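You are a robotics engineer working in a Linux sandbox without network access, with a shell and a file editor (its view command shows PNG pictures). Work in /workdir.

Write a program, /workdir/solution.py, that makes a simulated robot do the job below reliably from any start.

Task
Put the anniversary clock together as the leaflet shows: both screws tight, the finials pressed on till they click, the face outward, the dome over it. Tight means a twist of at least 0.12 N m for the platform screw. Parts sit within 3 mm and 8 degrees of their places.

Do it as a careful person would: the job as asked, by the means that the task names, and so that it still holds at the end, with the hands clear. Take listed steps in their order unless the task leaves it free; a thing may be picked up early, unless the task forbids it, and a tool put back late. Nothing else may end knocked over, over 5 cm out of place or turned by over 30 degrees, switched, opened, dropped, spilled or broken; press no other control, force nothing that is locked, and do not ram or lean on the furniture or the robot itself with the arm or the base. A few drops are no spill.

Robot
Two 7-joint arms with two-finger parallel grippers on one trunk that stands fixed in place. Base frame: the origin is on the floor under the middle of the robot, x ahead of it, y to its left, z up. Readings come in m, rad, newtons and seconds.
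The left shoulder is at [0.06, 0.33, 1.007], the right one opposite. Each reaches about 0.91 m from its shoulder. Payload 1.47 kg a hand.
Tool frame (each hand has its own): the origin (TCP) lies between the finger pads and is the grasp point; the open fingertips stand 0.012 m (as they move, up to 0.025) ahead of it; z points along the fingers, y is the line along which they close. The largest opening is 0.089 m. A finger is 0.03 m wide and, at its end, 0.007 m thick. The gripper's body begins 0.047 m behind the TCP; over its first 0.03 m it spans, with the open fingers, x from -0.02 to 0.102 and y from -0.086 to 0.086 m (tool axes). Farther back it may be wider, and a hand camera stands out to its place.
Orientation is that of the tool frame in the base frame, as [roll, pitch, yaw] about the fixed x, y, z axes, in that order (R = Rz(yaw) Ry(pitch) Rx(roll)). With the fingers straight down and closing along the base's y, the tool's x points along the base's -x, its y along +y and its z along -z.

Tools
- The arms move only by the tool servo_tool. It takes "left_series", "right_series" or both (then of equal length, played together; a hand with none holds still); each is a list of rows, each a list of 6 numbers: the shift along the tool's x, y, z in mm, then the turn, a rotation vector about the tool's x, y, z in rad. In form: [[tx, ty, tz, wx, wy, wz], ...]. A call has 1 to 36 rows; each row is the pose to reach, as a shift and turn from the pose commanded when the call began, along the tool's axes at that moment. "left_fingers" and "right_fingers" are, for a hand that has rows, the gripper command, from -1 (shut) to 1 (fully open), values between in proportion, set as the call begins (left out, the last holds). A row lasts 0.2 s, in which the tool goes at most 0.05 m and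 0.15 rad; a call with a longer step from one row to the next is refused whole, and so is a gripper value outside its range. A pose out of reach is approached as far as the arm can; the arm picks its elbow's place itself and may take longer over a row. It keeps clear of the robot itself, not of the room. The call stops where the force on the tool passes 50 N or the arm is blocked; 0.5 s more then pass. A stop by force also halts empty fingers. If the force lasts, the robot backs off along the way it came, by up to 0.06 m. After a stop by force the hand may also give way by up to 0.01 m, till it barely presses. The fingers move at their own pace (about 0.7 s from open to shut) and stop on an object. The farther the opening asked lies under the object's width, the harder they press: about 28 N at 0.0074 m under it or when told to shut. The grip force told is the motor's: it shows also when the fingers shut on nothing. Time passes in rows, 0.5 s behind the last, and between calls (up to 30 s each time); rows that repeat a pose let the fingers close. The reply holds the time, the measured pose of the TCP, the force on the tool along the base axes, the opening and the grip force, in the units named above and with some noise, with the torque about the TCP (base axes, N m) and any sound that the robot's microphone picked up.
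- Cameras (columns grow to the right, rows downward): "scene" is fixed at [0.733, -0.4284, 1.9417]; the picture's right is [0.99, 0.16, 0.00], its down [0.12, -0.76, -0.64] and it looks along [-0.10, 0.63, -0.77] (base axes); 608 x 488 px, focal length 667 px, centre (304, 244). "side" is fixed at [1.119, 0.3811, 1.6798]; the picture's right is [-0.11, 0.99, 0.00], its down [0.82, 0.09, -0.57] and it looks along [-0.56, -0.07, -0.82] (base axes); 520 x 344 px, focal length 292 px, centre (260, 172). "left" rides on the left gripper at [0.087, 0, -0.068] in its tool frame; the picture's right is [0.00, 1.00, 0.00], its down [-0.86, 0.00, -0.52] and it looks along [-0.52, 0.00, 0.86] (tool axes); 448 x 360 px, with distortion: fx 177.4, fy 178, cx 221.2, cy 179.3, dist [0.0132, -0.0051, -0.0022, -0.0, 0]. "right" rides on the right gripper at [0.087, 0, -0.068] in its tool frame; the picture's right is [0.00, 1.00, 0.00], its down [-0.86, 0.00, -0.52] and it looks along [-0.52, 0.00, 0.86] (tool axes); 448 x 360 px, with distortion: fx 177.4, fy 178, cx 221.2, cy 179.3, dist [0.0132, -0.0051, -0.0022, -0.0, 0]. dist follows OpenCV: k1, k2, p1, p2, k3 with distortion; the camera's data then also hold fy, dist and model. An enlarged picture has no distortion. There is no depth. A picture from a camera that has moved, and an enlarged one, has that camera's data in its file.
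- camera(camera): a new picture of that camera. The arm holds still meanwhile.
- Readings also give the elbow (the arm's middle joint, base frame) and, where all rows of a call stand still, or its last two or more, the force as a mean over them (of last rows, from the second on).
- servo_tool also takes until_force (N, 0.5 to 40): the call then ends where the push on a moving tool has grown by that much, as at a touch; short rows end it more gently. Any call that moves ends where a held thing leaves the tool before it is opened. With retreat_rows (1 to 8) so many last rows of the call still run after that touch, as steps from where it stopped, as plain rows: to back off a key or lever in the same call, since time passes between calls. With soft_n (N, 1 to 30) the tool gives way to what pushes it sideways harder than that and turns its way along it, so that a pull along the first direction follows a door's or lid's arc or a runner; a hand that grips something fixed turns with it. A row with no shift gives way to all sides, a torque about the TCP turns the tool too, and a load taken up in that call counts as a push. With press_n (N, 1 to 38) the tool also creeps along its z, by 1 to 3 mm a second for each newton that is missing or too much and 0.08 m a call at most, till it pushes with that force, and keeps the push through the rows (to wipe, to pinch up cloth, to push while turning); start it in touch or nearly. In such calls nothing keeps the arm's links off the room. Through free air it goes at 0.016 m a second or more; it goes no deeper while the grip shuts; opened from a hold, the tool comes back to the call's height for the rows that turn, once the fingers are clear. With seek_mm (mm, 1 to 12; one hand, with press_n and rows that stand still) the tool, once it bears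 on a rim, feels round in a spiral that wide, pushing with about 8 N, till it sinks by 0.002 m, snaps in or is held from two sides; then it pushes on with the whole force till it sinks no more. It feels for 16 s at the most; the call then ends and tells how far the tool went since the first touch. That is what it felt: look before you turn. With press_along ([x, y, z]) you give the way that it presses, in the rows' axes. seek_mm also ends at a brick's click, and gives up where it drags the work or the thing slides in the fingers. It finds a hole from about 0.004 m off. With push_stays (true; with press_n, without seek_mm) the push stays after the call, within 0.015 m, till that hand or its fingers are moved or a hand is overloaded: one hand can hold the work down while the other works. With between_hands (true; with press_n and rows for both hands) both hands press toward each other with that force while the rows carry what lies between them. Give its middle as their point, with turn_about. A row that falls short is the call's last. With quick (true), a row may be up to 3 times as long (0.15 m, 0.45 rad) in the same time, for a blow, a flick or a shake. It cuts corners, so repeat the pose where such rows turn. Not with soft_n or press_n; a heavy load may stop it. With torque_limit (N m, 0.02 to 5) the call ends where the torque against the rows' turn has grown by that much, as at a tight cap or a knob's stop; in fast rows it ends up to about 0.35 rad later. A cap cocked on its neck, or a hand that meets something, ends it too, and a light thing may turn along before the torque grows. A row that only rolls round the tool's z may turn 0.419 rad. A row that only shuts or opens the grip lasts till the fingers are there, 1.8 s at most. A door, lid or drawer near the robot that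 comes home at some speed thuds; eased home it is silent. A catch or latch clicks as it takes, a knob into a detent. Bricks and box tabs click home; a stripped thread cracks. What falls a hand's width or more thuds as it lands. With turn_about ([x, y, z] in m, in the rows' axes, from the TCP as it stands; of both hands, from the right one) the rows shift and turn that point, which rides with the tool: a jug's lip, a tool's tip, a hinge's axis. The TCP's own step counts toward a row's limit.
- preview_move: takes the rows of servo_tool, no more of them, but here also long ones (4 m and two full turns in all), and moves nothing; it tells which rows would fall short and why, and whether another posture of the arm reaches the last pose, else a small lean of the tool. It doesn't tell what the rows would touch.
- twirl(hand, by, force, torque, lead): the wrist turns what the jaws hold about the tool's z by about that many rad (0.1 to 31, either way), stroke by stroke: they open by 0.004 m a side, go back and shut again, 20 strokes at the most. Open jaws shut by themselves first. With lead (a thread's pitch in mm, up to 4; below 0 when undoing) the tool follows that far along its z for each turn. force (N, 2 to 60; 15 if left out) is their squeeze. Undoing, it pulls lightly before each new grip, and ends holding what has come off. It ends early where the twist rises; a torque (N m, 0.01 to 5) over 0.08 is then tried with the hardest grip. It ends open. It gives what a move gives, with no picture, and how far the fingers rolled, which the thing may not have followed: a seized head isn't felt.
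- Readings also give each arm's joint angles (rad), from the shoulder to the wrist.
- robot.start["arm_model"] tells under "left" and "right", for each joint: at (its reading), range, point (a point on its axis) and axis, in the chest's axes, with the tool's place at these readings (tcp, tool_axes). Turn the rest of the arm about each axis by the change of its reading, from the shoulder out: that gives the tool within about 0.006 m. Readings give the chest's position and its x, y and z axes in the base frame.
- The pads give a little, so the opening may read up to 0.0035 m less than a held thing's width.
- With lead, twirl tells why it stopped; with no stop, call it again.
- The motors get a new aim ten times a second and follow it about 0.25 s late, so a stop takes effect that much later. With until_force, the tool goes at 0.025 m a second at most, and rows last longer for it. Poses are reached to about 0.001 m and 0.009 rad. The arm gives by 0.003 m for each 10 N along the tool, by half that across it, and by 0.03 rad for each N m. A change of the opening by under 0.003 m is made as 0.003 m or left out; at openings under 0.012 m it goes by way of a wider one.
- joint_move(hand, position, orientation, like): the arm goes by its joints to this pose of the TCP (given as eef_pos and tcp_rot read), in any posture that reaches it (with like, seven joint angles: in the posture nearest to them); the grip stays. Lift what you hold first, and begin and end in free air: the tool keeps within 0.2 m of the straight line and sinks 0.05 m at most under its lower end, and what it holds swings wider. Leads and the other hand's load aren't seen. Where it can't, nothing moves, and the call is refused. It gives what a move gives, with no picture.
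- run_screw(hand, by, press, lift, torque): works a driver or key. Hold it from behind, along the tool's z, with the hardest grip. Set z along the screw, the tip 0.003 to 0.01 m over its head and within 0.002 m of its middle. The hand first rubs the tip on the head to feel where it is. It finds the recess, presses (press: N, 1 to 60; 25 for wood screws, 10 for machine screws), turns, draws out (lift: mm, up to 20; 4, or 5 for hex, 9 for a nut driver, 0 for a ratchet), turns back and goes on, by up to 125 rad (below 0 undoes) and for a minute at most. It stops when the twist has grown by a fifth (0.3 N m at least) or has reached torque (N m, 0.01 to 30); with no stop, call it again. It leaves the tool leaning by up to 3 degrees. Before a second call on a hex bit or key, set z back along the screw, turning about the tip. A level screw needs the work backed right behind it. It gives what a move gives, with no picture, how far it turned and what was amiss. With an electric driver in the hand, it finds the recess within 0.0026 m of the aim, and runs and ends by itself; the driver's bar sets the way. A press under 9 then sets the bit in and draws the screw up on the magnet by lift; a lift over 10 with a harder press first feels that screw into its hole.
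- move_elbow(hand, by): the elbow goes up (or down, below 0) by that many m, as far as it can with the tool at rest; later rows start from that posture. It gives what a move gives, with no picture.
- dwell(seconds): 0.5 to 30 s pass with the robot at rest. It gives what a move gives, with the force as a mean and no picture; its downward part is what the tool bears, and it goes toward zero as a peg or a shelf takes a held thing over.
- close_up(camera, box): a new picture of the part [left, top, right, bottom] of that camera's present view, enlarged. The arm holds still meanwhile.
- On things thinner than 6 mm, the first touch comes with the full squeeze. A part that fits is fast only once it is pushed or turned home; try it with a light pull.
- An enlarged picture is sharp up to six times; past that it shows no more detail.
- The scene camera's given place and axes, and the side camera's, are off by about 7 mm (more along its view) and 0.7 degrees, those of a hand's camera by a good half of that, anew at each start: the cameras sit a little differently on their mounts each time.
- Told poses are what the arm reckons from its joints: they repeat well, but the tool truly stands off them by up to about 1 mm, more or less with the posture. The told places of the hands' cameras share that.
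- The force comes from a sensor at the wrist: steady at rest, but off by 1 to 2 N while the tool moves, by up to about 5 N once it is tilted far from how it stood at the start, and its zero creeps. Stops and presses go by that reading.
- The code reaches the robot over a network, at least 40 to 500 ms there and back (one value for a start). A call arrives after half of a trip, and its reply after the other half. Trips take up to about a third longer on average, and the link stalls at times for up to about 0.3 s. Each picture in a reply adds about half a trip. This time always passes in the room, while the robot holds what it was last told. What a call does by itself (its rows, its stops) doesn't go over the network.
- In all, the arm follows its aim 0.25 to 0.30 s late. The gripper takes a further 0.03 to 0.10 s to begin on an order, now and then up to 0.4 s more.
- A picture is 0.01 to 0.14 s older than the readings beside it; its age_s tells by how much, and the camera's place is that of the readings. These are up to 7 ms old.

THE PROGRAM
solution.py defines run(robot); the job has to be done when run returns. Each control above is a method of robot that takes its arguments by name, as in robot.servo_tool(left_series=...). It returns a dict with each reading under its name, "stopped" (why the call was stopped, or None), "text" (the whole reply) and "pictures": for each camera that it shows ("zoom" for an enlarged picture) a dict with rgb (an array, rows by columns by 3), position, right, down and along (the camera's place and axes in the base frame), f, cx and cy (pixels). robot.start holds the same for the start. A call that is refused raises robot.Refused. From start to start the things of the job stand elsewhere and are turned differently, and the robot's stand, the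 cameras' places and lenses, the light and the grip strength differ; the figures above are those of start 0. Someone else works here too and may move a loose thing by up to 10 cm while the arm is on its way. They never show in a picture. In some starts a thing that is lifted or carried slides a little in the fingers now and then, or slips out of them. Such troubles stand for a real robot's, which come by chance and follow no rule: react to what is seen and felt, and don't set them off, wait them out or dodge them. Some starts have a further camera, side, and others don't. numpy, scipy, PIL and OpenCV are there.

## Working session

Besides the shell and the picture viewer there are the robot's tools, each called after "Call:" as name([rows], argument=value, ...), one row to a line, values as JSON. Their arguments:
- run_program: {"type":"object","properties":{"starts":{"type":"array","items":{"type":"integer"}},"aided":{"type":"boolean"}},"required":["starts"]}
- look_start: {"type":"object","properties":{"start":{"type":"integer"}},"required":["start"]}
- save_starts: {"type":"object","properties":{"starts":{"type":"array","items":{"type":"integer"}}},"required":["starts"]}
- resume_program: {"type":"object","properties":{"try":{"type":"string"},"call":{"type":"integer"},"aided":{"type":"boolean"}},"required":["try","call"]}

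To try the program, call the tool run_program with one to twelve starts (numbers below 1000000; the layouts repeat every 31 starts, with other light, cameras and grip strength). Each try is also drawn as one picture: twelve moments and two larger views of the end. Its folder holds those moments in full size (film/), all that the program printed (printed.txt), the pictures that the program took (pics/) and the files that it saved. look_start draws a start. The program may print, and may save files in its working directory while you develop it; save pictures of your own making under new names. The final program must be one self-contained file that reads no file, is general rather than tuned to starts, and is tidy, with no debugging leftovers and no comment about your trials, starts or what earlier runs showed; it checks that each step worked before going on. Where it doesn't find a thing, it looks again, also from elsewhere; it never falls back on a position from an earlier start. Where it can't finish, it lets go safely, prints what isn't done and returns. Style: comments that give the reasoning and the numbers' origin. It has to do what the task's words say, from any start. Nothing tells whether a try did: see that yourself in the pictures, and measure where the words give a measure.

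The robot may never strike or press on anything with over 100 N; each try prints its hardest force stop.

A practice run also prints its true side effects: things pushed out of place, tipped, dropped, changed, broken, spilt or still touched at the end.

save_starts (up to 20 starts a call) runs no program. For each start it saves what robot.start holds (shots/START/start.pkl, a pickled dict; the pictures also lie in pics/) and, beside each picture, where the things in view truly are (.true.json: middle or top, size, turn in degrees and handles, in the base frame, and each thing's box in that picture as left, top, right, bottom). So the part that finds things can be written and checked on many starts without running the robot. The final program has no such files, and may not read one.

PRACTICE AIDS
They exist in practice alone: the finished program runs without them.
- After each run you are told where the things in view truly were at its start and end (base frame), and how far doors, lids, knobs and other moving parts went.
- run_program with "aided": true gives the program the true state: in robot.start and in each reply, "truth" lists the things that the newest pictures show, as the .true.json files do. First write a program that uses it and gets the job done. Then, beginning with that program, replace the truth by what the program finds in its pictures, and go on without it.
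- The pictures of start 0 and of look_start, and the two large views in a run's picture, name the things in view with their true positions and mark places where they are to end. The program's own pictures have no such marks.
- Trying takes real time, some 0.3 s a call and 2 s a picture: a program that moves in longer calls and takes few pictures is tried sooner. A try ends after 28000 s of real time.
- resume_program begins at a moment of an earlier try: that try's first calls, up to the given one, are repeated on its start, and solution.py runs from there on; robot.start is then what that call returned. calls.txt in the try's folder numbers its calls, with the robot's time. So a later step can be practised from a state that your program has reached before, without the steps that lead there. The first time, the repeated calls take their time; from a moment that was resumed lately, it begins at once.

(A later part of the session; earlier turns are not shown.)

```bash
cd /workdir; cat /tmp/t8.out; sed -n 1,330p src/h_hands.py
```

```text
0: platfo l5.8(t8>0 h0 [394. 879.]) meet [620. 280. 880.] [-0.4  0.8  0.5] 0.3 FLIP screw l5.0(t180>0 h0 [622. 405.]) scre l3.0 drv l3.0 fini l3.9  49s
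2: meet [740.  40. 880.] [-0.4 -0.8  0.4] -0.1 FLIP screw r4.6(t180>0 h0 [573. -18.]) meet [ 680. -120.  880.] [-0.   0.7  0.7] -0.8 drv l2.9 meet [ 680. -120.  880.] [-0.   0.7  0.7] -0.8 finial r6.4(t91>90 h0 [612.  13.])  54s

real	1m43.477s
user	1m43.345s
sys	0m0.108s
# ---------------------------------------------------------------- looking, picking up and putting down

class Hands:
    def __init__(self, robot):
        self.robot, self.link = robot, Link(robot)
        self.arms = [Arm(self.link, name) for name in HANDS]
        self.lens = {name: robot.start["pictures"][name] for name in HANDS}
        self.world, self.surveyed = None, False

    # ------------------------------------------------------------ moving

    def room(self, arm, but=(), extra=None):
        """What is in this arm's way; unless told otherwise, the other hand is taken to be at rest."""
        return Room(self.world, [*but, *(arm.held or ())[:1]], [(HAND, self.other(arm).rest)] if extra is None else extra)

    def other(self, arm):
        return self.arms[arm is self.arms[0]]

    def move(self, arm, *stations, **options):
        why = arm.go(*stations, **options)
        if why:
            raise Stuck(f"the {arm.name} arm stopped: {why}")

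    def cross_over(self, arm, goal, *then, opening=None, gaps=(0.012, 0.004)):
        other = self.other(arm)
        beside = [(HAND, other.pose)] + [(thing.solid, other.pose @ pose) for thing, pose in filter(None, [other.held])]
        room, widest = self.room(arm, extra=beside), max(arm.opening, opening or 0)
        way = next(filter(None, (route(arm, room, goal, widest, gap) for gap in gaps)), None)
        if not way:
            raise NoWay("no free way for the hand")
        up, postures, down = way
        if up:
            self.move(arm, *up)
        for joints in postures:
            arm.swing_to(joints)
        self.move(arm, *down, *then, opening=opening)

    def park(self, arm):
        if norm((arm.pose - arm.rest)[:3, 3]) > 0.02:
            self.cross_over(arm, arm.rest)

    def travel(self, arm, goal, *then, opening=None):
        self.park(self.other(arm))
        try:
            self.cross_over(arm, goal, *then, opening=opening, gaps=[0.012])
        except NoWay:    # from the rest there may be one
            self.park(arm)
            self.cross_over(arm, goal, *then, opening=opening)

    # ------------------------------------------------------------ pictures

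    def enlarged(self, arm, centre, half):
        """An undistorted picture of a part of the hand camera's field: its centre and half its height in pixels."""
        size = np.array(self.lens[arm.name]["rgb"].shape[1::-1])
        half = np.clip(half, size[1] / 12, size[1] / 2) * size / size[1]
        centre = np.clip(centre, half, size - half)
        box = [int(round(v)) for v in (*(centre - half), *(centre + half))]
        # A picture is older than the pose told with it, so it only counts if the arm has not moved meanwhile.
        before = (arm.pose @ CAMERA_MOUNT)[:3, 3]
        for _ in range(5):
            picture = self.robot.close_up(camera=arm.name, box=box)["pictures"]["zoom"]
            if norm(picture["position"] - before) < 0.35 * MM:
                break
            before = np.array(picture["position"])
        return picture

    def view(self, arm, picture):
        view = View(picture, arm.eye)
        view.hidden_by = [(fingers(arm.opening), view.tool)]
        return view

    def snap(self, arm, point, radius):
        lens = self.lens[arm.name]
        x, y, z = apply(inv(arm.pose @ CAMERA_MOUNT @ arm.eye.offset), point)
        scale = lens["f"] / max(z, 0.03)
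        centre = np.array([lens["cx"] + x * scale, lens["cy"] + y * scale])
        return self.view(arm, self.enlarged(arm, centre, radius * scale * np.hypot(1, np.hypot(x, y) / z)))

    def panorama(self, arm):
        """The hand camera's field above the fingers, three times as sharp, from six enlarged pictures."""
        lens, whole = self.lens[arm.name], None
        height, width = lens["rgb"].shape[:2]
        for place in itertools.product((1 / 6, 3 / 6, 5 / 6), (1 / 6, 3 / 6)):
            tile = self.enlarged(arm, np.multiply(place, (width, height)), height / 6 + 3)
            whole = whole or dict(tile, rgb=np.zeros((2 * height, 3 * width, 3), np.uint8),
                                  **{key: 3 * lens[key] for key in ("f", "cx", "cy")})
            s = whole["f"] / tile["f"]
            to_whole = np.array([[s, 0, whole["cx"] - s * tile["cx"]], [0, s, whole["cy"] - s * tile["cy"]]])
            cv2.warpAffine(tile["rgb"], to_whole, (3 * width, 2 * height), whole["rgb"], borderMode=cv2.BORDER_TRANSPARENT)
        return self.view(arm, whole)

    def vantage(self, arm, point, radius, earlier, barred, distance=None, slant=0.6, bearings=(0, -0.35), facing=UP):
        """A pose from which the camera sees a place freely, from another side than the earlier views, and unlike the barred ones.

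        About 35 degrees off the vertical is best: from straight above, flat brass glares white.
        """
        room, out = self.room(arm), azimuth(point - arm.shoulder)
        tools = np.array([arm.posed(point, np.sin(lean) * level(out + side) - np.cos(lean) * UP, twist)
                          for lean, side in [(0, 0)] + list(itertools.product((0.3, 0.55, 0.8, 1.05), (-1, -0.5, 0, 0.5, 1)))
                          for twist in np.arange(-2.4, 2.5, 0.4)])
        options = []
        for far, bearing in itertools.product((1, 1.25, 1.6, 2.1), bearings):
            way = far * (distance or max(0.15, 0.09 + 1.3 * radius))
            T = tools.copy()
            T[:, :3, 3] = point - T[:, :3, :3] @ apply(CAMERA_MOUNT, way * np.array([0, np.sin(bearing), np.cos(bearing)]))
            sight = (T @ CAMERA_MOUNT)[:, :3, 3] - point
            sight /= lengths(sight)[:, None]
            cost = (arm.strain(T) + 2 * np.abs(np.arccos(sight[:, 2]) - slant) + 1.5 * (far - 1)
                    + 0.5 * lengths(T[:, :3, 3] - arm.pose[:3, 3]) + 8 * np.maximum(0.35 - np.abs(sight @ facing), 0))
            cost[(T[:, 2, :3] @ hand_shape(FULL_OPENING)[1].T).min(1) + T[:, 2, 3] < self.world.unseen] = np.inf
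            for view in earlier:
                cost += 3 * np.maximum(0.8 - np.arccos(np.clip(sight @ unit(view.pose[:3, 3] - point), -1, 1)), 0)
            for other in barred:
                cost += 5 * np.maximum(1 - lengths((T - other)[:, :3, 3]) / 0.1, 0)
            options += [(c, pose, s, way) for c, pose, s in zip(cost, T, sight) if np.isfinite(c)]
        best = np.inf, None
        for cost, T, sight, way in sorted(options, key=lambda option: option[0]):
            if cost >= best[0]:
                break
            along = (room.coarse - point) @ sight
            aside = lengths(room.coarse - point - np.outer(along, sight))
            cost += 2 * ((along > radius + 0.008) & (along < way) & (aside < min(radius, 0.02) + 0.006)).any()
            if (cost < best[0] and room.free(arm, T, FULL_OPENING if arm.held is None else arm.opening) > 0.015
                    and room.suits(arm, T)):
                best = cost, T
        if best[1] is None:
            raise Trouble("no place to look from")
        return best[1]

    def take_post(self, arm, point, radius, earlier, **wishes):
        barred = []
        for _ in range(4):
            barred.append(self.vantage(arm, point, radius, earlier, barred, **wishes))
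            with contextlib.suppress(NoWay):
                return self.travel(arm, barred[-1], opening=None if arm.held else FULL_OPENING)
        raise Trouble("no way to a place to look from")

    def look(self, arm, point, radius, earlier=(), **wishes):
        self.take_post(arm, point, radius, earlier, **wishes)
        return self.snap(arm, point, radius + 0.012)

    def refit(self, thing, views, prior=FREE, reach=3 * MM, pose=None):
        """The thing's pose by these views, and how much of its outline they bear out."""
        others = self.world.near(thing.middle, thing.solid.radius + 0.06, [thing] + [a.held[0] for a in self.arms if a.held])
        guess = thing.pose if pose is None else pose
        pose, share = fit(thing.solid, guess, views, prior, others, reach)
        if thing.solid is DOME:    # from above, its thin ring is seen edge-on and hardly shows
            share = max(share, fit(KNOB, pose, views, belief([3e-4] * 3 + [1e-3] * 3), others, MM)[1])
        if thing.solid is FACE and sum(dial_shows(view, pose, others) for view in views) < -0.08:
            share = 0.0
        if thing.kind.round:    # its spin doesn't show, and must not wander
            pose = pose @ turn(z=-to_row(inv(guess) @ pose)[5])
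        return pose, share

    # ------------------------------------------------------------ picking up and putting down

    def pick(self, plan, views):
        arm, grip, thing = plan.arm, plan.grip, plan.thing
        spin = inv(thing.pose) @ plan.taken
        self.travel(arm, backed(plan.taken @ grip.pose, 0.04),
                    backed(plan.taken @ grip.pose, 0.022), opening=grip.width + plan.spare + 0.01)
        # A last look, for someone may have moved it meanwhile.
        view = self.snap(arm, thing.middle, thing.solid.radius + 0.008)
        pose, share = self.refit(thing, views + [view], self.resting_belief(thing.pose))
        _, there = self.refit(thing, [view], belief([3e-4] * 3 + [0.02] * 3), MM, pose)
        self.note("last look", thing, pose, [view], share, there)
        if there < (0.2 if thing.solid is SCREW else 0.3):    # steel has faint edges on the grey table
            thing.share = 0.0
            raise Trouble(f"the {thing.kind.name} is no longer where it was")
        thing.pose = pose
        goal = pose @ spin @ grip.pose
        self.move(arm, backed(goal, 0.02), backed(goal, 0.012), opening=grip.width + plan.spare, step=0.008)
        self.grasp(plan, pose @ spin)
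        self.move(arm, backed(arm.aim, 0.012), backed(arm.aim, 0.04), step=0.012)

    def grasp(self, plan, pose):
        """The last stretch to a part that has this pose, and the grip."""
        arm, grip, thing, goal = plan.arm, plan.grip, plan.thing, pose @ plan.grip.pose
        grip.cost += 0.7    # unless it works now, another grip is tried next
        thing.share = 0.0
        if arm.go(goal, step=2 * MM, until_force=4) and norm(arm.pose[:3, 3] - goal[:3, 3]) > 2 * MM:
            raise Trouble(f"the fingers met something on their way to the {thing.kind.name}")
        arm.grip(0 if grip.rough else max(grip.width - 0.008, 0))
        self.note("grip", thing.kind.name, grip.width, arm.opening, to_row(inv(goal) @ arm.pose) * 1000)
        # A bulky part that is only to be moved may as well be held askew.
        askew = (2 * MM < arm.opening - grip.width < 8 * MM and thing.kind.name in ("movement", "face", "platform")
                 and not plan.seat)
        if grip.rough or askew:
            grip = plan.grip = Grip(grip.pose, grip.point, max(arm.opening, 4 * MM), grip.cost, rough=True)
        if abs(arm.opening - grip.width) > (4.5 if thing.solid is SCREWDRIVER else 2) * MM:    # its handle isn't round
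            raise Trouble(f"the fingers closed to {arm.opening / MM:.1f} mm on the {thing.kind.name}")
        grip.cost -= 0.7
        # The pads centre the part and square it up; only its place and lean in their plane stay as they were.
        at_point = inv(grip.pose) @ shift(*grip.point)
        at_point[:3, :3] = np.eye(3)
        error = to_row(inv(at_point) @ inv(arm.pose) @ goal @ at_point) * [1, 0, 1, 0, 1, 0]
        arm.gripped = at_point @ from_row(error) @ inv(at_point) @ inv(grip.pose)
        arm.held, arm.plan, arm.width = (thing, arm.gripped), plan, arm.opening

    def meeting(self, giver, plan):
        """A pose of the held part that suits both hands, and its spin in the taking one.

        It lies low, off the clock and well inside the table's edge, so that little would come of it if the part fell.
        """
        taker, room, options = plan.arm, self.room(giver, extra=()), []
        driver, rim = plan.thing.solid is SCREWDRIVER, ConvexHull(self.world.top).equations
        turns = np.concatenate([frame([0, 0, 0], np.sin(tilt) * level(s * bearing) + np.cos(tilt) * UP, UP) @ ROUND
                                for tilt in ((0.6, 0.8, 1.0) if driver else (0.8, 1.0, 1.2, 1.4))
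                                for bearing in (1.6, 2.0, 2.4) for s in SIDES])
        for *place, height in itertools.product((0.46, 0.54, 0.62, 0.68, 0.74), np.arange(-0.12, 0.29, 0.08), (0.14, 0.2, 0.26, 0.34)):
            poses, inside = shift(*place, self.world.table + height) @ turns, -(rim[:, :2] @ place + rim[:, 2]).max()
            risk = 4 * height + 8 * max(0.18 - inside, 0) + 15 * max(0.15 - norm(place - self.base.middle[:2]), 0)
            for spin in spins(4) if driver else spins(4)[1::2]:    # the driver's handle has four flats
                hands = (giver, poses @ inv(giver.held[1])), (taker, poses @ spin @ plan.grip.pose)
                cost = sum(np.maximum(arm.strain(T), arm.strain(T @ shift(z=-0.08))) + T[:, 2, 2]
                           + np.where(T[:, 1, 2] * arm.shoulder[1] < -0.1, 0, np.inf) for arm, T in hands)
                options += [(cost[k] + risk, poses[k], spin) for k in np.argsort(cost)[:12:3] if np.isfinite(cost[k])]
        for _, pose, spin in sorted(options, key=lambda option: option[0]):
            if all(room.free(arm, T, 0.05) > 0.015 and room.suits(arm, T)
                   for arm, at in ((giver, pose @ inv(giver.held[1])), (taker, pose @ spin @ plan.grip.pose))
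                   for T in (at, at @ shift(z=-0.08))):
                self.note("meeting", pose[:3, 3] * 1000, pose[:3, 2], _)
                return pose, spin
        raise Trouble("no place where the hands can meet")

    def hand_over(self, giver):
        plan = giver.plan.passes_to
        taker, (pose, spin) = plan.arm, self.meeting(giver, plan)
        self.travel(giver, pose @ inv(giver.held[1]))
        (self.sight_blade if plan.thing.solid is SCREWDRIVER else self.feel_hold)(giver)
        pose = giver.pose @ giver.held[1] @ spin
        self.cross_over(taker, *[pose @ plan.grip.pose @ shift(z=-back) for back in (0.08, 0.035)], opening=plan.grip.width + 0.016)
        try:
            self.grasp(plan, self.sight_offer(plan, pose) if plan.thing.solid is SCREW else pose)
            plan.passes_to = giver.plan
        finally:    # one hand keeps it, whatever happens
            free = giver if taker.held else taker
            free.held = None
            free.grip(free.opening + 0.016)
            self.move(free, free.aim @ shift(z=-0.08), step=0.015)
        return taker

    def sight_offer(self, plan, pose):
        """The two arms disagree by a millimetre or two, so the taking hand looks at the screw from two sides."""
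        arm, giver, views = plan.arm, self.other(plan.arm), []
        for aside, back, opening in ((-0.06, 0.03, 0.04), (0, 0.008, 0.02)):
            self.move(arm, pose @ plan.grip.pose @ shift(aside, 0, -back), opening=opening, step=0.015)
            views.append(self.snap(arm, apply(pose, SCREW.middle), 0.014))
        prior, behind = belief([0.002] * 3 + [0.03, 0.03, 1e-3]), [(fingers(giver.opening), giver.pose)]
        seen, share = max((fit(SCREW, pose @ shift(*np.multiply(off, 1.2 * MM)), views, prior, behind, 1.5 * MM)
                           for off in [np.zeros(3), *np.eye(3), *-np.eye(3)]), key=lambda fitted: fitted[1])
        self.note("offer", plan.thing, seen, views, share, to_row(inv(pose) @ seen) * 1000)
        if share < 0.4:
            raise Trouble("the screw does not show in the other hand")
        pose = shift(*apply(seen, plan.grip.point) - apply(pose, plan.grip.point)) @ pose
        self.move(arm, pose @ plan.grip.pose @ shift(z=-0.008), opening=plan.grip.width + OPEN_BY)
        return pose

    def put_back(self, arm, look=True):
        if arm.plan.grip in FROM_BEHIND:
            arm = self.hand_over(arm)
        self.set_down(arm, arm.plan.taken, look)

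    @staticmethod
    def resting_belief(pose):
        return FLAT if abs(pose[2, 2]) > 0.99999 else FREE

    def pads(self, arm):
        """The tool's axes at the pinched place, in the held part's frame."""
        return inv(arm.gripped) @ shift(*apply(arm.gripped, arm.plan.grip.point))

    @staticmethod
    def feel_hold(arm):
        thing = arm.held[0]
        if arm.opening < max(arm.plan.grip.width - 7 * MM, MM):    # the fingers have closed on nothing
            arm.held = None
        if abs(arm.opening - arm.width) > (4 if thing.solid is SCREWDRIVER else 2.5) * MM or not arm.held:
            raise Trouble(f"the {thing.kind.name} has slipped")

    def in_hand(self, arm):
        """Look at the held part, and allow for any slide in the fingers."""
        if arm.held[0].solid is SCREWDRIVER:
            return self.sight_blade(arm)
        self.feel_hold(arm)
        thing, pose, pads = arm.held[0], arm.gripped, self.pads(arm)
        view = self.snap(arm, apply(arm.pose @ pose, thing.solid.middle), thing.solid.radius + 0.008)
        held, reach = view.tool @ pose, 1.5 * MM + 0.03 * thing.solid.radius
        seen, share = self.refit(thing, [view], belief([4e-4, 2e-4, 8e-4, 0.005, 0.01, 0.005], pads), reach, held)
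        if share < 0.55:
            # It may have slid down or swung. One view shows little of that, so it has to fit clearly better.
            prior = belief([8e-4, 2e-4, 15e-4, 0.008, 0.04, 0.008], pads)
            slid = max((self.refit(thing, [view], prior, reach, backed(held @ pads, -drop * MM) @ turn(y=lean) @ inv(pads))
                        for drop in (0, 3, 6, 9) for lean in (0, 0.12, -0.12)), key=lambda fitted: fitted[1])
            if slid[1] > max(share + 0.18, 0.66):
                seen, share = slid
                arm.gripped = inv(view.tool) @ seen
        if share < 0.25:
            raise Trouble(f"the {thing.kind.name} does not sit in the fingers as it was taken")
        self.note("in hand", thing, seen, [view], share, to_row(inv(pads) @ inv(pose) @ inv(view.tool) @ seen @ pads) * 1000)
        arm.held = thing, inv(view.tool) @ seen

    def sight_blade(self, arm):
        """The screwdriver may have swung between the pads; its blade shows best by how much."""
        self.feel_hold(arm)
        (driver, before), pads = arm.held, self.pads(arm)
        view = self.snap(arm, apply(arm.pose @ before, BLADE.middle), 0.02)
        prior, held = belief([1e-4, 1e-4, 1e-4, 0.02, 0.04, 0.02], pads), view.tool @ before
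        guesses = [held @ pads @ turn(x, y) @ inv(pads) for x in (-0.015, 0.015) for y in np.arange(-0.12, 0.13, 0.03)]
        pose, share = max((fit(BLADE, T, [view], prior, [(HANDLE, T)], 2 * MM, spacing=3) for T in guesses),
                          key=lambda fitted: fitted[1] - 10 * norm((fitted[0] - held)[:3, 3]))
        self.note("blade", Thing(BLADE, pose), pose, [view], share, (pose - held)[:3, 3] * 1000)
        if share < 0.42:
            raise Trouble("the driver's blade is not where it should be")
        arm.held = driver, inv(view.tool) @ pose

    def let_go(self, arm):
        (thing, pose), arm.held = arm.held, None
        thing.pose = arm.pose @ pose
        arm.grip(max(arm.plan.grip.width, arm.opening) + arm.plan.grip.let_go_by)
        self.move(arm, backed(arm.aim, 0.01), backed(arm.aim, 0.04), step=0.015)

    def set_down(self, arm, pose, look=True):
        def tool(height):
            return raised(pose @ inv(arm.held[1]), height)

        self.travel(arm, tool(0.03), tool(0.014))
        if look and not arm.plan.grip.rough:
            self.in_hand(arm)
        self.move(arm, tool(0.012))
        lowest = apply(pose, arm.held[0].solid.points)
```

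```bash
cd /workdir; sed -n 330,600p src/h_hands.py
```

```text
        lowest = apply(pose, arm.held[0].solid.points)
        aloft = (lowest[:, 2] - self.world.ground(lowest)).min() > 0.004 and arm.held[0].solid is WEIGHT
        why = arm.go(tool(0 if aloft else -0.003), step=1.5 * MM, until_force=3)
        self.note("set down", bool(why), (arm.pose[:3, 3] - tool(0)[:3, 3]) * 1000)
        self.let_go(arm)
        if arm.plan.grip.rough:    # it may have tipped over
            self.surveyed = False

    def note(self, *what):
        pass


# ---------------------------------------------------------------- taking stock

DESK = 0.74     # a desk's usual height; only for the first search, after which it is measured


class Scout(Hands):
    def __init__(self, robot):
        super().__init__(robot)
        self.base, self.vantages, self.sightings = None, {}, []
        self.blanks = []    # places where a close look did not bear out a find

    def glance(self):
        """Find the boards roughly, with all cameras as they stand."""
        pictures = self.robot.start["pictures"]
        for _ in range(3):
            poses = find_boards([View(picture, Eye()) for picture in pictures.values()], DESK + BOARD_THICK)
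            if poses:
                self.world = World(DESK)
                self.world.boards = [Thing(solid, T) for solid, T in zip((LEFT_BOARD, RIGHT_BOARD), poses)]
                self.settle_in()
                return
            pictures = {name: self.robot.camera(camera=name)["pictures"][name] for name in pictures}
        raise Trouble("the two boards are nowhere to be seen")

    def settle_in(self):
        """Each hand rests above everything, and as far to its own side as the walls allow.

        Where the robot stands askew to the table, the nearer arm has room behind it, back to the other shoulder.
        """
        ahead = [apply(inv(self.world.centre), arm.shoulder)[1] for arm in self.arms]
        for arm, own in zip(self.arms, ahead):
            arm.rear += max(own - min(ahead) - 0.1, 0)
            rests = [arm.posed(arm.shoulder + 0.4 * level(np.sign(arm.shoulder[1]) * bearing) + 0.2 * UP, -UP, 0)
                     for bearing in np.arange(0.3, -0.45, -0.1)]
            arm.rest = max(rests, key=lambda T: min(self.room(arm, extra=()).free(arm, T, FULL_OPENING), 0.015))

    def nearer_arm(self, point):
        return min(self.arms, key=lambda arm: norm(arm.shoulder - point))

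    def sight_fingers(self, arm, opening):
        """The fingers are the camera's best yardstick: they stand at a known place, right where the work is."""
        arm.grip(opening)
        view = self.snap(arm, apply(arm.pose, [0, 0, 0.008]), opening / 2 + 0.022)
        (solid, pose), view.hidden_by = view.hidden_by[0], []
        self.sightings.append(Sighting(solid, pose, belief([1e-5] * 6), [view]))

    def overview(self, afresh):
        """Two panoramas of each third of the table, the outer ones by their own hands; afresh, from other sides than before."""
        views, thirds = [], [apply(self.world.centre, [along, 0.02, 0]) for along in (-0.28, 0, 0.28)]
        for k in sorted(range(3), key=lambda k: min(norm(thirds[k] - arm.pose[:3, 3]) for arm in self.arms)):
            arm = [self.arms[0], self.nearer_arm(thirds[1]), self.arms[1]][k]
            earlier = self.vantages.get(k, [])[-2:] if afresh else []
            for opening in (0.05, 0.02):
                self.take_post(arm, thirds[k], 0.02, earlier, distance=0.42, slant=0.4, bearings=(-0.25,))
                views.append(self.panorama(arm))
                earlier.append(views[-1])
                if k not in self.vantages:
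                    self.sight_fingers(arm, opening)
            self.vantages[k] = earlier
        return views

    def measure_boards(self, views):
        world = self.world
        poses = find_boards(views, world.table + BOARD_THICK) or [board.pose for board in world.boards]
        prior = belief([0.02, 0.02, 1e-4 if self.base else 0.02, 1e-3, 1e-3, 0.1])
        if self.base:
            for board, pose in zip(world.boards, poses):
                board.pose = fit(board.solid, pose, views, prior, reach=0.012, rounds=6)[0]
            return
        boards = [Sighting(board.solid, pose, prior, views) for board, pose in zip(world.boards, poses)]
        calibrate(boards, 0.014)
        self.sightings += boards
        calibrate(self.sightings, 0.006)
        # A board's dark side blends with its edge, which makes it seem a millimetre lower than it is.
        self.set_table(np.mean([board.pose[2, 3] for board in boards]) + MM - BOARD_THICK, boards)
        around = np.vstack([apply(board.pose, 1.15 * board.solid.cloud) for board in boards])
        for eye in {view.eye for view in views}:
            samples = [view.tones[..., 2][tuple(pixels[view.inside(pixels)].astype(int).T[::-1])]
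                       for view in views if view.eye is eye for pixels in [view.project(around)]]
            eye.table_red = np.percentile(np.concatenate(samples), 40)

    def set_table(self, height, boards):
        self.world.table = height
        for board, seen in zip(self.world.boards, boards):
            board.pose = raised(seen.pose, height + BOARD_THICK - seen.pose[2, 3])

    def sight_base(self, base):
        """The base's pose by three close views. Only its rods and what is on them tell its turn, so every turn is tried."""
        arm, views = self.nearer_arm(base.middle), []
        for _ in range(3):
            views.append(self.look(arm, base.middle, 0.075, views))
        load = [(thing.solid, inv(base.pose) @ thing.pose) for thing in self.world.parts if thing.host]
        upper = Solid([Piece(apply(T, piece.points) / MM, piece.stuff)
                       for solid, T in [(RODS, np.eye(4))] + load for piece in solid.pieces])
        near = self.world.near(base.middle, 0.15, [thing for thing in self.world.parts if thing.host or thing is base])
        pose, share = fit(DISC, upright(base.pose), views, belief([0.005] * 3 + [1e-3] * 3), near, 4 * MM)
        if share < 0.4:
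            raise Trouble("the base is not where it was")
        pose, share = max((fit(upper, pose @ turn(z=yaw), views, belief([2e-4] * 3 + [1e-3, 1e-3, 0.1]), [(DISC, pose)], rounds=3)
                           for yaw in np.radians(np.arange(-90, 90, 6))), key=lambda fitted: fitted[1])
        self.note("base turn", Thing(upper, pose), pose, views, share, to_row(inv(base.pose) @ pose) * 1000)
        if share < 0.3:
            raise Trouble("the base's rods are not to be seen")
        return pose, views

    def adopt_base(self, base):
        """The close views of the base also settle the table's height and the rest of the camera's offset."""
        pose, views = self.sight_base(base)
        boards, prior, others = self.sightings[-2:], belief([0.005, 0.005, 0.005, 1e-3, 1e-3, 0.1]), []
        with contextlib.suppress(Trouble):
            for _ in range(3):
                others.append(self.look(self.other(self.nearer_arm(base.middle)), base.middle, 0.075, others))
        # Each arm has its own errors, so each gets its own pose of the base.
        self.sightings += [Sighting(BASE, pose, prior, seen) for seen in (others, views)]
        calibrate(self.sightings, 3 * MM)
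        calibrate(self.sightings, 2 * MM)
        self.note("bases", (self.sightings[-1].pose - self.sightings[-2].pose)[:3, 3] * 1000, len(others), [to_row(arm.eye.offset) * 1000 for arm in self.arms])
        base.pose = self.sightings[-1].pose
        self.set_table(base.pose[2, 3], boards)
        self.base = base

    def follow_base(self, pose, noise):
        """Believe a new pose of the base only if it differs by more than the noise of the views that gave it."""
        ends = [(s * ROD * MM, 0, 0) for s in SIDES]
        if lengths((apply(pose, ends) - apply(self.base.pose, ends))[:, :2]).max() > noise:
            self.world.shift_with_load(self.base, raised(pose, self.base.pose[2, 3] - pose[2, 3]))

    def survey(self, afresh=False):
        """Find anew where everything is; only what is already fitted on the base is kept."""
        world = self.world
        world.doubt()
        views = self.overview(afresh)
        self.measure_boards(views)
        self.take_stock(views)
        if len(world.parts) < sum(kind.count for kind in KINDS.values()) or not world.scenery:
            self.take_stock(views + self.overview(True))
        if not (world.scenery and self.loose(KINDS["base"]) and any(thing.solid is DOME for thing in world.parts)):
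            raise Trouble("the base, the dome or the leaflet is nowhere to be seen")
        world.unseen = 0.0
        if self.base:
            self.follow_base(self.sight_base(self.base)[0], MM)
        else:
            self.adopt_base(self.loose(KINDS["base"])[0])

    def take_stock(self, views):
        world = self.world
        coarse = Search(world, views, world.centre[:3, 3], 0.7, 4 * MM)
        world.top = coarse.table_top()
        coarse.keep_to(world.top)
        for board in world.boards:
            coarse.explain(board)
        world.scenery = list(filter(None, [coarse.leaflet()])) or world.scenery
        screws, world.parts = self.loose(KINDS["screw"]), [thing for thing in world.parts if thing.host]
        search = Search(world, views, world.centre[:3, 3], 0.6, 1.5 * MM)
        search.keep_to(world.top, *world.scenery)
        for thing in world.boards + world.scenery:
            search.explain(thing, 2 * MM if thing in world.boards else 8 * MM)

        base = next(search.parts([KINDS["base"]]), None)
        if self.base:
            if base:    # its turn doesn't show from afar
                self.follow_base(shift(*(base.pose - self.base.pose)[:3, 3]) @ self.base.pose, 3 * MM)
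            base = self.base
        world.parts += [base] if base else []
        for thing in world.parts:
            search.explain(thing)
        dome = search.dome()
        small = [kind for name, kind in KINDS.items() if name not in ("base", "dome")]
        for thing in itertools.chain(filter(None, [dome]), search.parts(small)):
            world.parts.append(thing)
            search.explain(thing)
        # A screw that has been left alone is easily overlooked from afar, so it stays believed in for a while.
        for screw in screws:
            screw.share -= 0.1
            if self.credit(screw) > 0.35 and all(norm(screw.middle - other.middle) > 0.015 for other in self.loose(screw.kind)):
                world.parts.append(screw)
        # Finds beyond the kit's count are glints or shadows: the least clear go, and those that failed a close look.
        for kind in small:
            found = sorted((thing for thing in world.parts if thing.kind is kind), key=self.credit, reverse=True)
            for thing in found[kind.count:]:
                world.parts.remove(thing)
        self.note("survey", views)

    def credit(self, thing):
        too_far = norm((thing.middle - self.nearer_arm(thing.middle).shoulder)[:2]) > 0.9
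        return thing.share + 9 * bool(thing.host) - 0.3 * (too_far + sum(norm(thing.middle - place) < 0.01 for place in self.blanks))

    def loose(self, kind):
        return [thing for thing in self.world.parts if thing.kind is kind and not thing.host]

    def examine(self, arm, thing):
        """Settle a part's pose from two sides, and from a third if those leave doubt."""
        views = []
        for enough in (None, 0.62, 0.4):
            views.append(self.look(arm, thing.middle, thing.solid.radius, views,
                                   facing=thing.pose[:3, 1] if thing.solid is FACE else UP))
            if enough:
                pose, share = self.likeliest_pose(thing, views)
                self.note("examine", thing, pose, views, share)
                if share > enough or share > 0.4 and thing.solid.radius > 0.02:
                    thing.pose = pose
                    return views
        self.blanks.append(thing.middle)
        thing.share = 0.0
        raise Trouble(f"the {thing.kind.name} is not where it was")

    def likeliest_pose(self, thing, views):
        """Try the other ways of lying too, which look alike from afar."""
        def merit(fitted):
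            points = apply(fitted[0], thing.solid.points)
            ground = self.world.ground(points.mean(0) + [(x, y, 0) for x in (-0.006, 0.006) for y in (-0.006, 0.006)]).min()
            sunk, plain = ground - points[:, 2].min(), False
            if thing.solid is SCREW:
                # Hidden within a holder, it would need hardly an edge to fit. And its plain underside is little
                # more than the flange's rim, which fits an upright screw as well.
                sunk, plain = max(sunk, self.world.overlap(thing, fitted[0])), fitted[0][2, 2] < -0.9
            return fitted[1] - 100 * max(sunk - 1.5 * MM, 0) - 0.1 * plain

        kind, turns = thing.kind, spins(2) if thing.solid is FACE else spins(1)
        pose, _ = max((self.refit(thing, views, reach=4 * MM, pose=raised(thing.pose @ spin, lift))
                       for lift in (0, 0.006, -0.006) for spin in turns), key=merit)
        middle = pose @ shift(*thing.solid.middle)
        rivals = [pose, thing.pose]
        if kind.name in ("weight", "screw"):
            rivals += [shift(*middle[:3, 3] - apply(T, thing.solid.middle)) @ T for T in rough_poses(kind, 3)]
            places = [thing.middle, middle[:3, 3]]
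            if len(views) > 2:    # two views left doubt, so search more widely
                places += [thing.middle + 3.5 * MM * level(way) for way in np.arange(6) * np.pi / 3]
            for _ in range(2):    # even in a wrong rest, the best fit comes nearer to the right place
                fits = [self.refit(thing, views, self.resting_belief(T), 3 * MM, shift(*place[:2], self.world.ground(place)) @ T)
                        for T in rough_poses(kind, 3) for place in places]
                rivals += [T for T, _ in fits]
                places = [apply(max(fits, key=merit)[0], thing.solid.middle)]
        elif kind.name == "movement":
            rivals.append(middle @ turn(z=np.pi) @ shift(*-thing.solid.middle))
        elif kind.name == "platform":    # its faces differ only by the pins, which can't fail to show if they are on top
            down, up = sorted((pose, pose @ shift(z=PLATFORM_THICK * MM) @ turn(x=np.pi)), key=lambda T: T[2, 2])
            pins = fit(PLATE_PINS, up, views, belief([5e-4] * 3 + [0.01] * 3), [(PLATE, up)], 1.5 * MM)[1]
            self.note("pins", pins)
            rivals = [up if pins > 0.35 else down]
        pose, share = max((self.refit(thing, views, self.resting_belief(T), 1.5 * MM, T) for T in rivals), key=merit)
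        # A part that stands nearly upright stands quite upright, unless that fits clearly worse.
        if abs(pose[2, 2]) > 0.99:
            about = shift(*apply(pose, thing.solid.middle))
            level_pose = about @ swing(np.sign(pose[2, 2]) * pose[:3, 2], UP) @ inv(about) @ pose
            level_pose, level_share = self.refit(thing, views, FLAT, MM, level_pose)
            if level_share > share - 0.04:
                pose, share = level_pose, level_share
        return pose, merit((pose, share))
```

```bash
cd /workdir; cat dev/lg3.sh; cat dev/dbg.py; W=170 dev/lg3.sh 058_start3 640 760 "zzzz" | head -70
```

```text
#!/bin/bash
# lg3.sh RUN from to [skip]
awk -v a=$2 -v b=$3 '{ if (match($0,/^ *#[0-9]+/)) {s=substr($0,RSTART,RLENGTH); gsub(/[ #]/,"",s); n=s+0} if (n>=a && n<=b) print }' /workdir/runs/$1/log.txt | grep -v " jm \|^      \|base turn\|step fit\|without\|line up\|twirl {${4:+\|$4}" | sed 's/  */ /g; s/\[.work., //; s/ t=[0-9]*//' | awk '/ plan /{p=$0; next} {if(p!=""){print p; p=""} print}' | cut -c1-${W:-120}
import pickle, time, traceback
np.set_printoptions(suppress=True, linewidth=200, precision=2)
NAMES={'clock base':'base','pendulum':'pendulum','pendulum weight':'weight','pillar':'pillar','platform':'platform','clock movement':'movement','clock face':'face','clear dome':'dome','platform screw':'screw','finial':'finial','stubby screwdriver':'screwdriver'}
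def overlay(view,items,others=()):
    im=view.rgb[:,:,::-1].copy()
    for solid,T in items:
        pl,n,wi,wo=outline(view,solid,T,others,4)
        for p,w in zip(view.project(apply(T,pl)),wi):
            cv2.circle(im,(int(round(p[0]*16)),int(round(p[1]*16))),8,(255,0,255) if w==BRASS else (0,0,255),-1,cv2.LINE_AA,4)
    return im
LOG=open('log.txt','a') if not globals().get('OFFLINE') else None
def log(*a):
    if LOG: print(*a,file=LOG,flush=True)
    elif globals().get('VERBOSE',1): print(*a)
QL=[]
class Counted:
    def __init__(s,r): s.r=r; s.n=globals().get('CALL0',0); s.start=r.start; s.Refused=r.Refused; s.truth=r.start.get('truth'); s.last=r.start
    def __getattr__(s,k):
        f=getattr(s.r,k)
        def g(**a):
            s.n+=1
            try: out=f(**a)
            except s.Refused as e:
                h=a.get('hand','left'); log('   #%d REFUSED'%s.n,k,e,np.array(a.get('like',0)),'from',s.last[h+'_joint angles'],np.array(a.get('position',0)),'other',s.last[HANDS[h=='left']+'_eef_pos']); raise
            if out.get('truth'): s.truth=out['truth']
            if k=='joint_move':
                h=a['hand']; d=np.array(out[h+'_joint angles'])-a['like']; log('   #%d jm'%s.n,h,'dt %.1f'%(out['t']-s.last['t']),'dq %.2f'%np.abs(np.array(a['like'])-s.last[h+'_joint angles']).max(),'dp %.2f'%norm(np.array(a['position'])-s.last[h+'_eef_pos']),'miss %.2f %.1f'%(norm(d),1000*norm(np.array(a['position'])-out[h+'_eef_pos'])),np.array(a['like']).round(1),out['stopped'] or '',out.get('heard') or '')
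            elif k not in('close_up','servo_tool','camera','dwell'): log('   #%d'%s.n,k,a,'->',{q:v for q,v in out.items() if not q.startswith(('left','right','chest','text','pictures','truth'))})
            elif out.get('heard') or (out.get('stopped') and 'until_force' not in a): log('   #%d'%s.n,k,'heard',out.get('heard'),'stopped',out.get('stopped'))
            if any('out of reach' in q for q in out) or 'blocked' in str(out.get('stopped')):
                h=a.get('hand') or ('left' if 'left_series' in a else 'right')
                log('   #%d SHORT'%s.n,h,'pos',out[h+'_eef_pos'],'rot',out[h+'_tcp_rot'],'q',out[h+'_joint angles'],'elbow',out[h+'_elbow'],'rows',len(a.get(h+'_series',[])),np.round(a.get(h+'_series',[[0]])[-1],2),'from',s.last[h+'_eef_pos'],s.last[h+'_tcp_rot'],s.last[h+'_joint angles'])
            if k in('servo_tool','joint_move','twirl','move_elbow'):
                h=a.get('hand') or ('left' if 'left_series' in a else 'right')
                QL.append((s.n,h,k,a.get(h+'_series'),*[[r[h+'_'+x] for x in('eef_pos','tcp_rot','joint angles','elbow')] for r in(s.last,out)]))
                if len(QL)%20==0: pickle.dump(QL,open('q.pkl','wb'))
            if 'left_eef_pos' in out: s.last=out
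            return out
        return g
class Noting:
    def dump(self,f,v,**k): pickle.dump(dict(rgb=v.rgb,f=v.f,c=v.centre,told=v.told,off=v.eye.offset,red=v.eye.table_red,arm=[x.name for x in self.arms if x.eye is v.eye][0],w=[x.opening for x in self.arms if x.eye is v.eye][0],world=self.state(),**k),open(f+'.pkl','wb'))
    def note(self,tag,*a):
        if tag=='survey':
            for k,v in enumerate(a[0]):
                cv2.imwrite('n%04d_pan%d.jpg'%(self.robot.n,k),overlay(v,[t.placed for t in self.world.things]))
                if globals().get('KEEP'): self.dump('n%04d_pan%d'%(self.robot.n,k),v)
            a=['table %.4f'%self.world.table]+['\n      %s %s t%.0f'%(p.kind.name,(p.middle*1000).round(0),np.degrees(angle(p.pose[:3,2],UP))) for p in self.world.parts if not p.host]
        if tag=='step' and self.base and LOG: self.save(''.join(c for c in a[0].replace('fit the','').replace('to go','') if c.isalnum()))
        if len(a)>=3 and isinstance(a[0],Thing):
            th,T,views=a[:3]; nm=th.kind.name if th.kind else 'bit'
            others=self.world.near(th.middle,th.solid.radius+.06,[th]+[x.held[0] for x in self.arms if x.held]) if th.kind else ()
            for k,v in enumerate(views):
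                f='n%04d_%s_%s%d'%(self.robot.n,tag.replace(' ',''),nm,k)
                cv2.imwrite(f+'.jpg',overlay(v,[(th.solid,T)],others))
                if globals().get('KEEP'): self.dump(f,v,T=T,T0=th.pose,name=nm,held=[(x.held[0].kind.name,x.held[1]) for x in self.arms if x.held])
            a=(nm,(apply(T,th.solid.middle)*1000).round(1),'tilt %.1f'%np.degrees(angle(T[:3,2],UP)))+a[3:]
        log('#%d t=%.0f'%(self.robot.n,self.link.reply['t']),tag,*[round(float(x),4) if isinstance(x,float) else x for x in a])
    def free_hands(self):
        import sys
        if sys.exc_info()[1]: log('TROUBLE',sys.exc_info()[1],[f.name for f in traceback.extract_tb(sys.exc_info()[2])]); self.ntroubles=getattr(self,'ntroubles',0)+1
        super().free_hands()
        if getattr(self,'ntroubles',0)>=globals().get('MAXT',99): self.TRIES=0
    def state(self):
        P=self.world.parts; W=self.world
        return dict(n=self.robot.n,table=W.table,top=W.top,boards=[b.pose for b in W.boards],scenery=[b.pose for b in W.scenery],parts=[(p.kind.name,p.pose,P.index(p.host) if p.host else None) for p in P],
          seats=[(P.index(s.thing) if s.thing else None,s.snug,s.tight) for s in self.seats],cradle=self.cradle,eyes=[(a.eye.offset,a.eye.table_red) for a in self.arms],
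          lens={h:{k:self.lens[h][k] for k in('f','cx','cy')} for h in HANDS},arm_model=self.robot.start['arm_model'],reply={k:v for k,v in self.link.reply.items() if k not in('pictures','text','truth','arm_model')})
    def save(self,name): pickle.dump(self.state(),open('s%04d_%s.pkl'%(self.robot.n,name),'wb'))
    def restore(self,s):
        W=self.world=World(s['table']); W.top=s['top']; W.boards=[Thing(b,T) for b,T in zip((LEFT_BOARD,RIGHT_BOARD),s['boards'])]; W.scenery=[Thing(LEAFLET,T) for T in s['scenery']]
        P=W.parts=[part(n,T) for n,T,h in s['parts']]
        for p,(n,T,h) in zip(P,s['parts']): p.host=None if h is None else P[h]
        for q,(i,a,b) in zip(self.seats,s['seats']): q.thing=None if i is None else P[i]; q.snug,q.tight=a,b
        self.base=next(p for p in P if p.kind.name=='base'); self.cradle=s['cradle']; self.vantages={k:[] for k in range(3)}
        for a,(o,g) in zip(self.arms,s['eyes']): a.eye.offset,a.eye.table_red=o,g
        self.restored=True; self.settle_in()
    def survey(self,afresh=False):
        if getattr(self,'restored',False): self.restored=False
        else: super().survey(afresh)
class Dev(Noting,Job): pass
def begin(cls,robot):
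    r=Counted(robot); s=min(map(pickle.loads,STATE),key=lambda s:sum(norm(np.array(s['reply'][h+'_eef_pos'])-robot.start[h+'_eef_pos']) for h in HANDS)) if 'STATE' in globals() else None
    if s: r.n=globals().get("CALL0",s["n"]); r.start=dict(r.start); r.start['arm_model']=s['arm_model']; r.start['pictures']={h:dict(s['lens'][h],rgb=np.zeros((360,448,3),np.uint8)) for h in HANDS}
    j=cls(r); j.seats=[q for q in j.seats if q.kind.name not in globals().get('SKIP',())]
    if s: j.restore(s)
    return j
def run(robot):
    t0=time.time(); j=begin(Dev,robot)
    try: j.work()
    except Exception: print(traceback.format_exc()[-200:]); log(traceback.format_exc())
    try: j.finish()
    except Exception: log(traceback.format_exc())
    pickle.dump(QL,open('q.pkl','wb')); print('calls',j.robot.n,'t %.0f real %.0f'%(j.link.reply['t'],time.time()-t0))
#648 examine screw [576.1 -87.3 752.2] tilt 0.0 0.7401
#648 plan screw left 1.2807 left 1.5718 direct [ 6. 0. 26.53 -0. -3141.59 -0. ]
#652 last look screw [576.1 -87.5 752.4] tilt 0.0 0.7434 0.8707
#655 grip screw 0.0123 0.0125 [-0.25 0.3 0.02 0.41 -1.99 0. ]
#660 in hand screw [599.3 77.7 851.9] tilt 0.2 0.9316 [-0.08 0.04 -0.28 0.08 -0.52 -0. ]
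#661 host base [602.6 36.2 787.9] tilt 0.1 0.9167 [ 0.32 0.02 -0. 0.05 0.08 -0.02]
#662 mark bit [599. 78.1 835.5] tilt 0.1 0.8793 [-0.22 -0.04 -0. ] 0.8163
#667 stood True [-0.18 0.33 3.57] [ 0.3 0.1 -0.1]
#669 step run down screw 2
#673 platform at True 0.3973 0.016 [ 0.1 -0.1 -0.1]
#675 head 0.0088 [-0.17 -0.07 4.08] [0.7 0.2 0.9]
#678 twirled None 0.0148 [-0.17 0.43 3.58] 1.0499
#681 twirled None 0.0148 [-0.37 0.13 2.58] 1.057
#684 twirled None 0.0148 [-0.77 0.43 1.78] 1.0598
#687 twirled the twist at the wrist rose to the torque asked for 0.0349 [-0.97 0.73 1.08] 0.9543
#689 plan screw right 1.2874 None inf staged None
#698 examine screw [ 578.2 -316.6 747.6] tilt 180.0 0.4209
#701 examine screw [ 579.4 -313.1 751.6] tilt 51.8 0.5374
#701 plan screw right 1.2874 None inf staged None
#701 sweep 2.6572
#704 swept None [-0.28 0.13 -0.72]
TROUBLE no hand can take the screw as it lay 'bring', 'take']
```

```bash
cd /workdir; ls runs/058_start3 | grep -E "n0(69|70|7[1-9]|8)" | grep jpg | tr '\n' ' '; W=170 dev/lg3.sh 058_start3 704 1400 "zzzz" | head -70; cat src/c_models.py | sed -n 95,197p
```

```text
n0698_examine_screw0.jpg n0698_examine_screw1.jpg n0701_examine_screw0.jpg n0701_examine_screw1.jpg n0701_examine_screw2.jpg n0777_pan0.jpg n0777_pan1.jpg n0777_pan2.jpg n0777_pan3.jpg n0777_pan4.jpg n0777_pan5.jpg n0857_pan0.jpg n0857_pan1.jpg n0857_pan10.jpg n0857_pan11.jpg n0857_pan2.jpg n0857_pan3.jpg n0857_pan4.jpg n0857_pan5.jpg n0857_pan6.jpg n0857_pan7.jpg n0857_pan8.jpg n0857_pan9.jpg n0874_baseturn_bit0.jpg n0874_baseturn_bit1.jpg n0874_baseturn_bit2.jpg n0886_onseat_screw0.jpg n0886_onseat_screw1.jpg #704 swept None [-0.28 0.13 -0.72]
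TROUBLE no hand can take the screw as it lay 'bring', 'take']
#777 survey table 0.7400 
#857 survey table 0.7400 
#886 on seat screw [606.1 -4.9 833.1] tilt 6.4 0.3571 [ -0.77 -0.38 -2.35 -69.14 89.03 0.08]
TROUBLE the part is nowhere to be seen 'bring', 'take']
#969 survey table 0.7400 
#1049 survey table 0.7400 
#1079 on seat screw [605.6 -5.3 833.8] tilt 13.0 0.5747 [ -0.42 1.4 -1.5 214.78 -71.48 -0.19]
#1079 plan screw right 1.2865 None inf staged None
#1086 examine screw [606.3 -5.8 833.3] tilt 0.0 0.4792
#1089 examine screw [606.3 -5.7 833.3] tilt 0.0 0.3556
TROUBLE the screw is not where it was 'bring', 'take', 'examine']
#1160 survey table 0.7400 
#1175 plan screw right 1.2865 None inf staged None
#1185 examine screw [ 584.7 -319.2 752.3] tilt 51.8 0.1042
#1188 examine screw [ 583.3 -325.3 751.3] tilt 48.8 0.5416
#1188 plan screw right 1.2865 None inf staged None
#1188 sweep inf
TROUBLE no hand can take the screw as it lay 'bring', 'take']
#1264 survey table 0.7400 
#1279 plan screw right 1.2865 None inf staged None
#1289 examine screw [ 581.5 -328.1 750.6] tilt 38.2 0.5406
#1293 examine screw [ 578.8 -326.1 750.9] tilt 0.0 0.6233
#1293 plan screw right 1.2865 None inf staged None
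#1293 sweep inf
TROUBLE no hand can take the screw as it lay 'bring', 'take']
    *[turned([(1.8, 0), (1.8, 8)], WOOD, (x, -90), 8) for x in (-90, -40, 10, 60)],
    *[turned([(3.5, 0), (3.5, 14)], WOOD, (x, -20), 12) for x in (-90, -30)],
    *[block((x - 4, x + 4), (55, 95), (0, 9.5), WOOD) for x in (-75, -15)],
    block((68.5, 101.5), 16.5, (0, 7), WOOD), block((55, 95), (80, 90), (0, 9), WOOD)])

RIGHT_BOARD = board([
    *[turned([(1.8, 0), (1.8, 6)], WOOD, (100, y), 8) for y in (40, 95)],
    *[turned([(8, 0), (8, 12.4)], WOOD, (x, -100)) for x in (60, 105)],
    *[block((-104, -14), (y - 2.5, y + 2.5), (0, 7), WOOD) for y in (-70, -110)]])

# An A3 sheet that leans back on its easel; the origin is the middle of its lower edge.
LEAFLET = Solid(
    [Piece([(x, y, z) for x in (-210, 210) for y, z in ((0, 0), (1, 0), (149, 257), (150, 257))], DIAL),
     Piece([(x, y, z) for x in (-210, 210) for y, z in ((8, 0), (190, 0), (152, 250))], OTHER)], spacing=8 * MM)


# ---------------------------------------------------------------- the hand

CAMERA_MOUNT = frame([0.0865, 0, -0.0676], [-0.517, 0, 0.856], [0, 1, 0])
FULL_OPENING = 0.089
FINGER_HALF, FINGER_CORNER = 15.7, 3.5
FINGER_END = 4.5 * MM    # from a pad's face to the middle of its finger's flat end


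def fingertip(opening):
    """How far the tips stand ahead of the TCP: 12 mm when open, and they swing on links of 55 mm."""
    return 0.012 + np.sqrt(0.055 ** 2 - (opening / 2 - 0.009) ** 2) - 0.042


def finger_plate(half, y, z, corner):
    arc = np.linspace(0, np.pi / 2, 4)
    rim = [(half - corner + corner * np.cos(a), z[1] - corner + corner * np.sin(a)) for a in arc] + [(half, z[0])]
    return Piece([(s * x, side, height) for s in SIDES for x, height in rim for side in y], BLACK)


@functools.lru_cache(maxsize=64)
def _fingers(tenths):
    h, tip = tenths / 20, fingertip(tenths * 1e-4) / MM
    return Solid([piece for s in SIDES for piece in (
        finger_plate(14.7, (s * h, s * (h + 2.1)), (tip - 38, tip - 1.4), 3),
        finger_plate(FINGER_HALF, (s * (h + 2.1), s * (h + 7)), (tip - 38, tip), 4),
        finger_plate(7.8, (s * (h + 7), s * (h + 13.9)), (tip - 50, tip - 8.7), 5),
        block(14, (s * (h + 1), s * (h + 22)), (tip - 62, tip - 32), OTHER))] + [block(32, 54, (-100, -47), OTHER)])


def fingers(opening):
    """The fingers as they show in a picture (pad, plate, boss and joint), and the body behind them."""
    return _fingers(round(opening * 1e4))


def hand_boxes(opening, gap=None):
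    """Low and high corners of boxes round the hand's +y half; the fingers come first.

    With gap, the fingers' boxes cover all openings from that one up.
    """
    h, tip = opening / 2 / MM, fingertip(opening if gap is None else gap) / MM
    inner = h if gap is None else gap / 2 / MM
    return np.array([
        [(-FINGER_HALF, inner, tip - 41), (FINGER_HALF, h + 7, tip)],
        [(-8, inner, tip - 41), (8, h + 14, tip - 8.7)],
        [(-15, inner, tip - 70), (15, h + 20, tip - 39)],
        [(-14, h + 20, tip - 75), (14, h + 36, tip - 50)],
        [(-9, h + 36, -100), (9, h + 53, tip - 60)],
        [(-28, -54, -100), (34, 54, -47)],          # body
        [(-42, -54, -290), (42, 54, -100)],         # body and wrist
        [(-59, -19, -125), (-28, 19, -80)],         # connector
        [(66, -26, -78), (105, 26, -55)],           # camera
        [(66, -26, -102), (118, 26, -72)],
        [(34, -14, -130), (90, 14, -85)]]) * MM     # its bracket


# What one hand has to leave to the other; the robot stops by itself before their bodies meet.
HAND = Solid([block(16, 60, (-47, 25)), block((-75, 135), 105, (-150, -40)), block(75, 75, (-320, -150))], spacing=15 * MM)


def box_gaps(points, T, boxes, rounded=0):
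    """The least distance of the points from each box and its mirror image in y; the boxes' frame has the pose T.

    The first so many boxes have a finger's round corners.
    """
    own = np.float32(T[:3, :3].T) @ np.float32(points.T) - np.float32(T[:3, 3] @ T[:3, :3])[:, None]
    own[1] = np.abs(own[1])
    low, high = np.float32(boxes.transpose(1, 2, 0)[..., None])
    own = own[:, ((own > low.min(1) - 0.025) & (own < high.max(1) + 0.025)).all(0)]
    over = np.maximum(low - own[:, None], own[:, None] - high)
    if rounded:
        r = FINGER_CORNER * MM
        x, z = over[0, :rounded] + r, over[2, :rounded] + r
        over[0, :rounded] = np.hypot(np.maximum(x, 0), np.maximum(z, 0)) + np.minimum(np.maximum(x, z), 0) - r
        over[2, :rounded] = -1
    return (np.sqrt((np.maximum(over, 0) ** 2).sum(0)) + np.minimum(over.max(0), 0)).min(1, initial=0.025)


def hand_corners(boxes):
    """The points of the hand that could touch a flat top first."""
    (_, inner, _), (half, outer, tip) = boxes[0]
    r = FINGER_CORNER * MM
    tips = [(s * (half - r + r * np.cos(a)), y, tip - r + r * np.sin(a))
            for s in SIDES for y in (inner, outer) for a in np.linspace(0, np.pi / 2, 5)]
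    points = np.vstack([tips] + [list(itertools.product(*box.T)) for box in boxes[1:]])
    return np.vstack([points, points * [1, -1, 1]])
```

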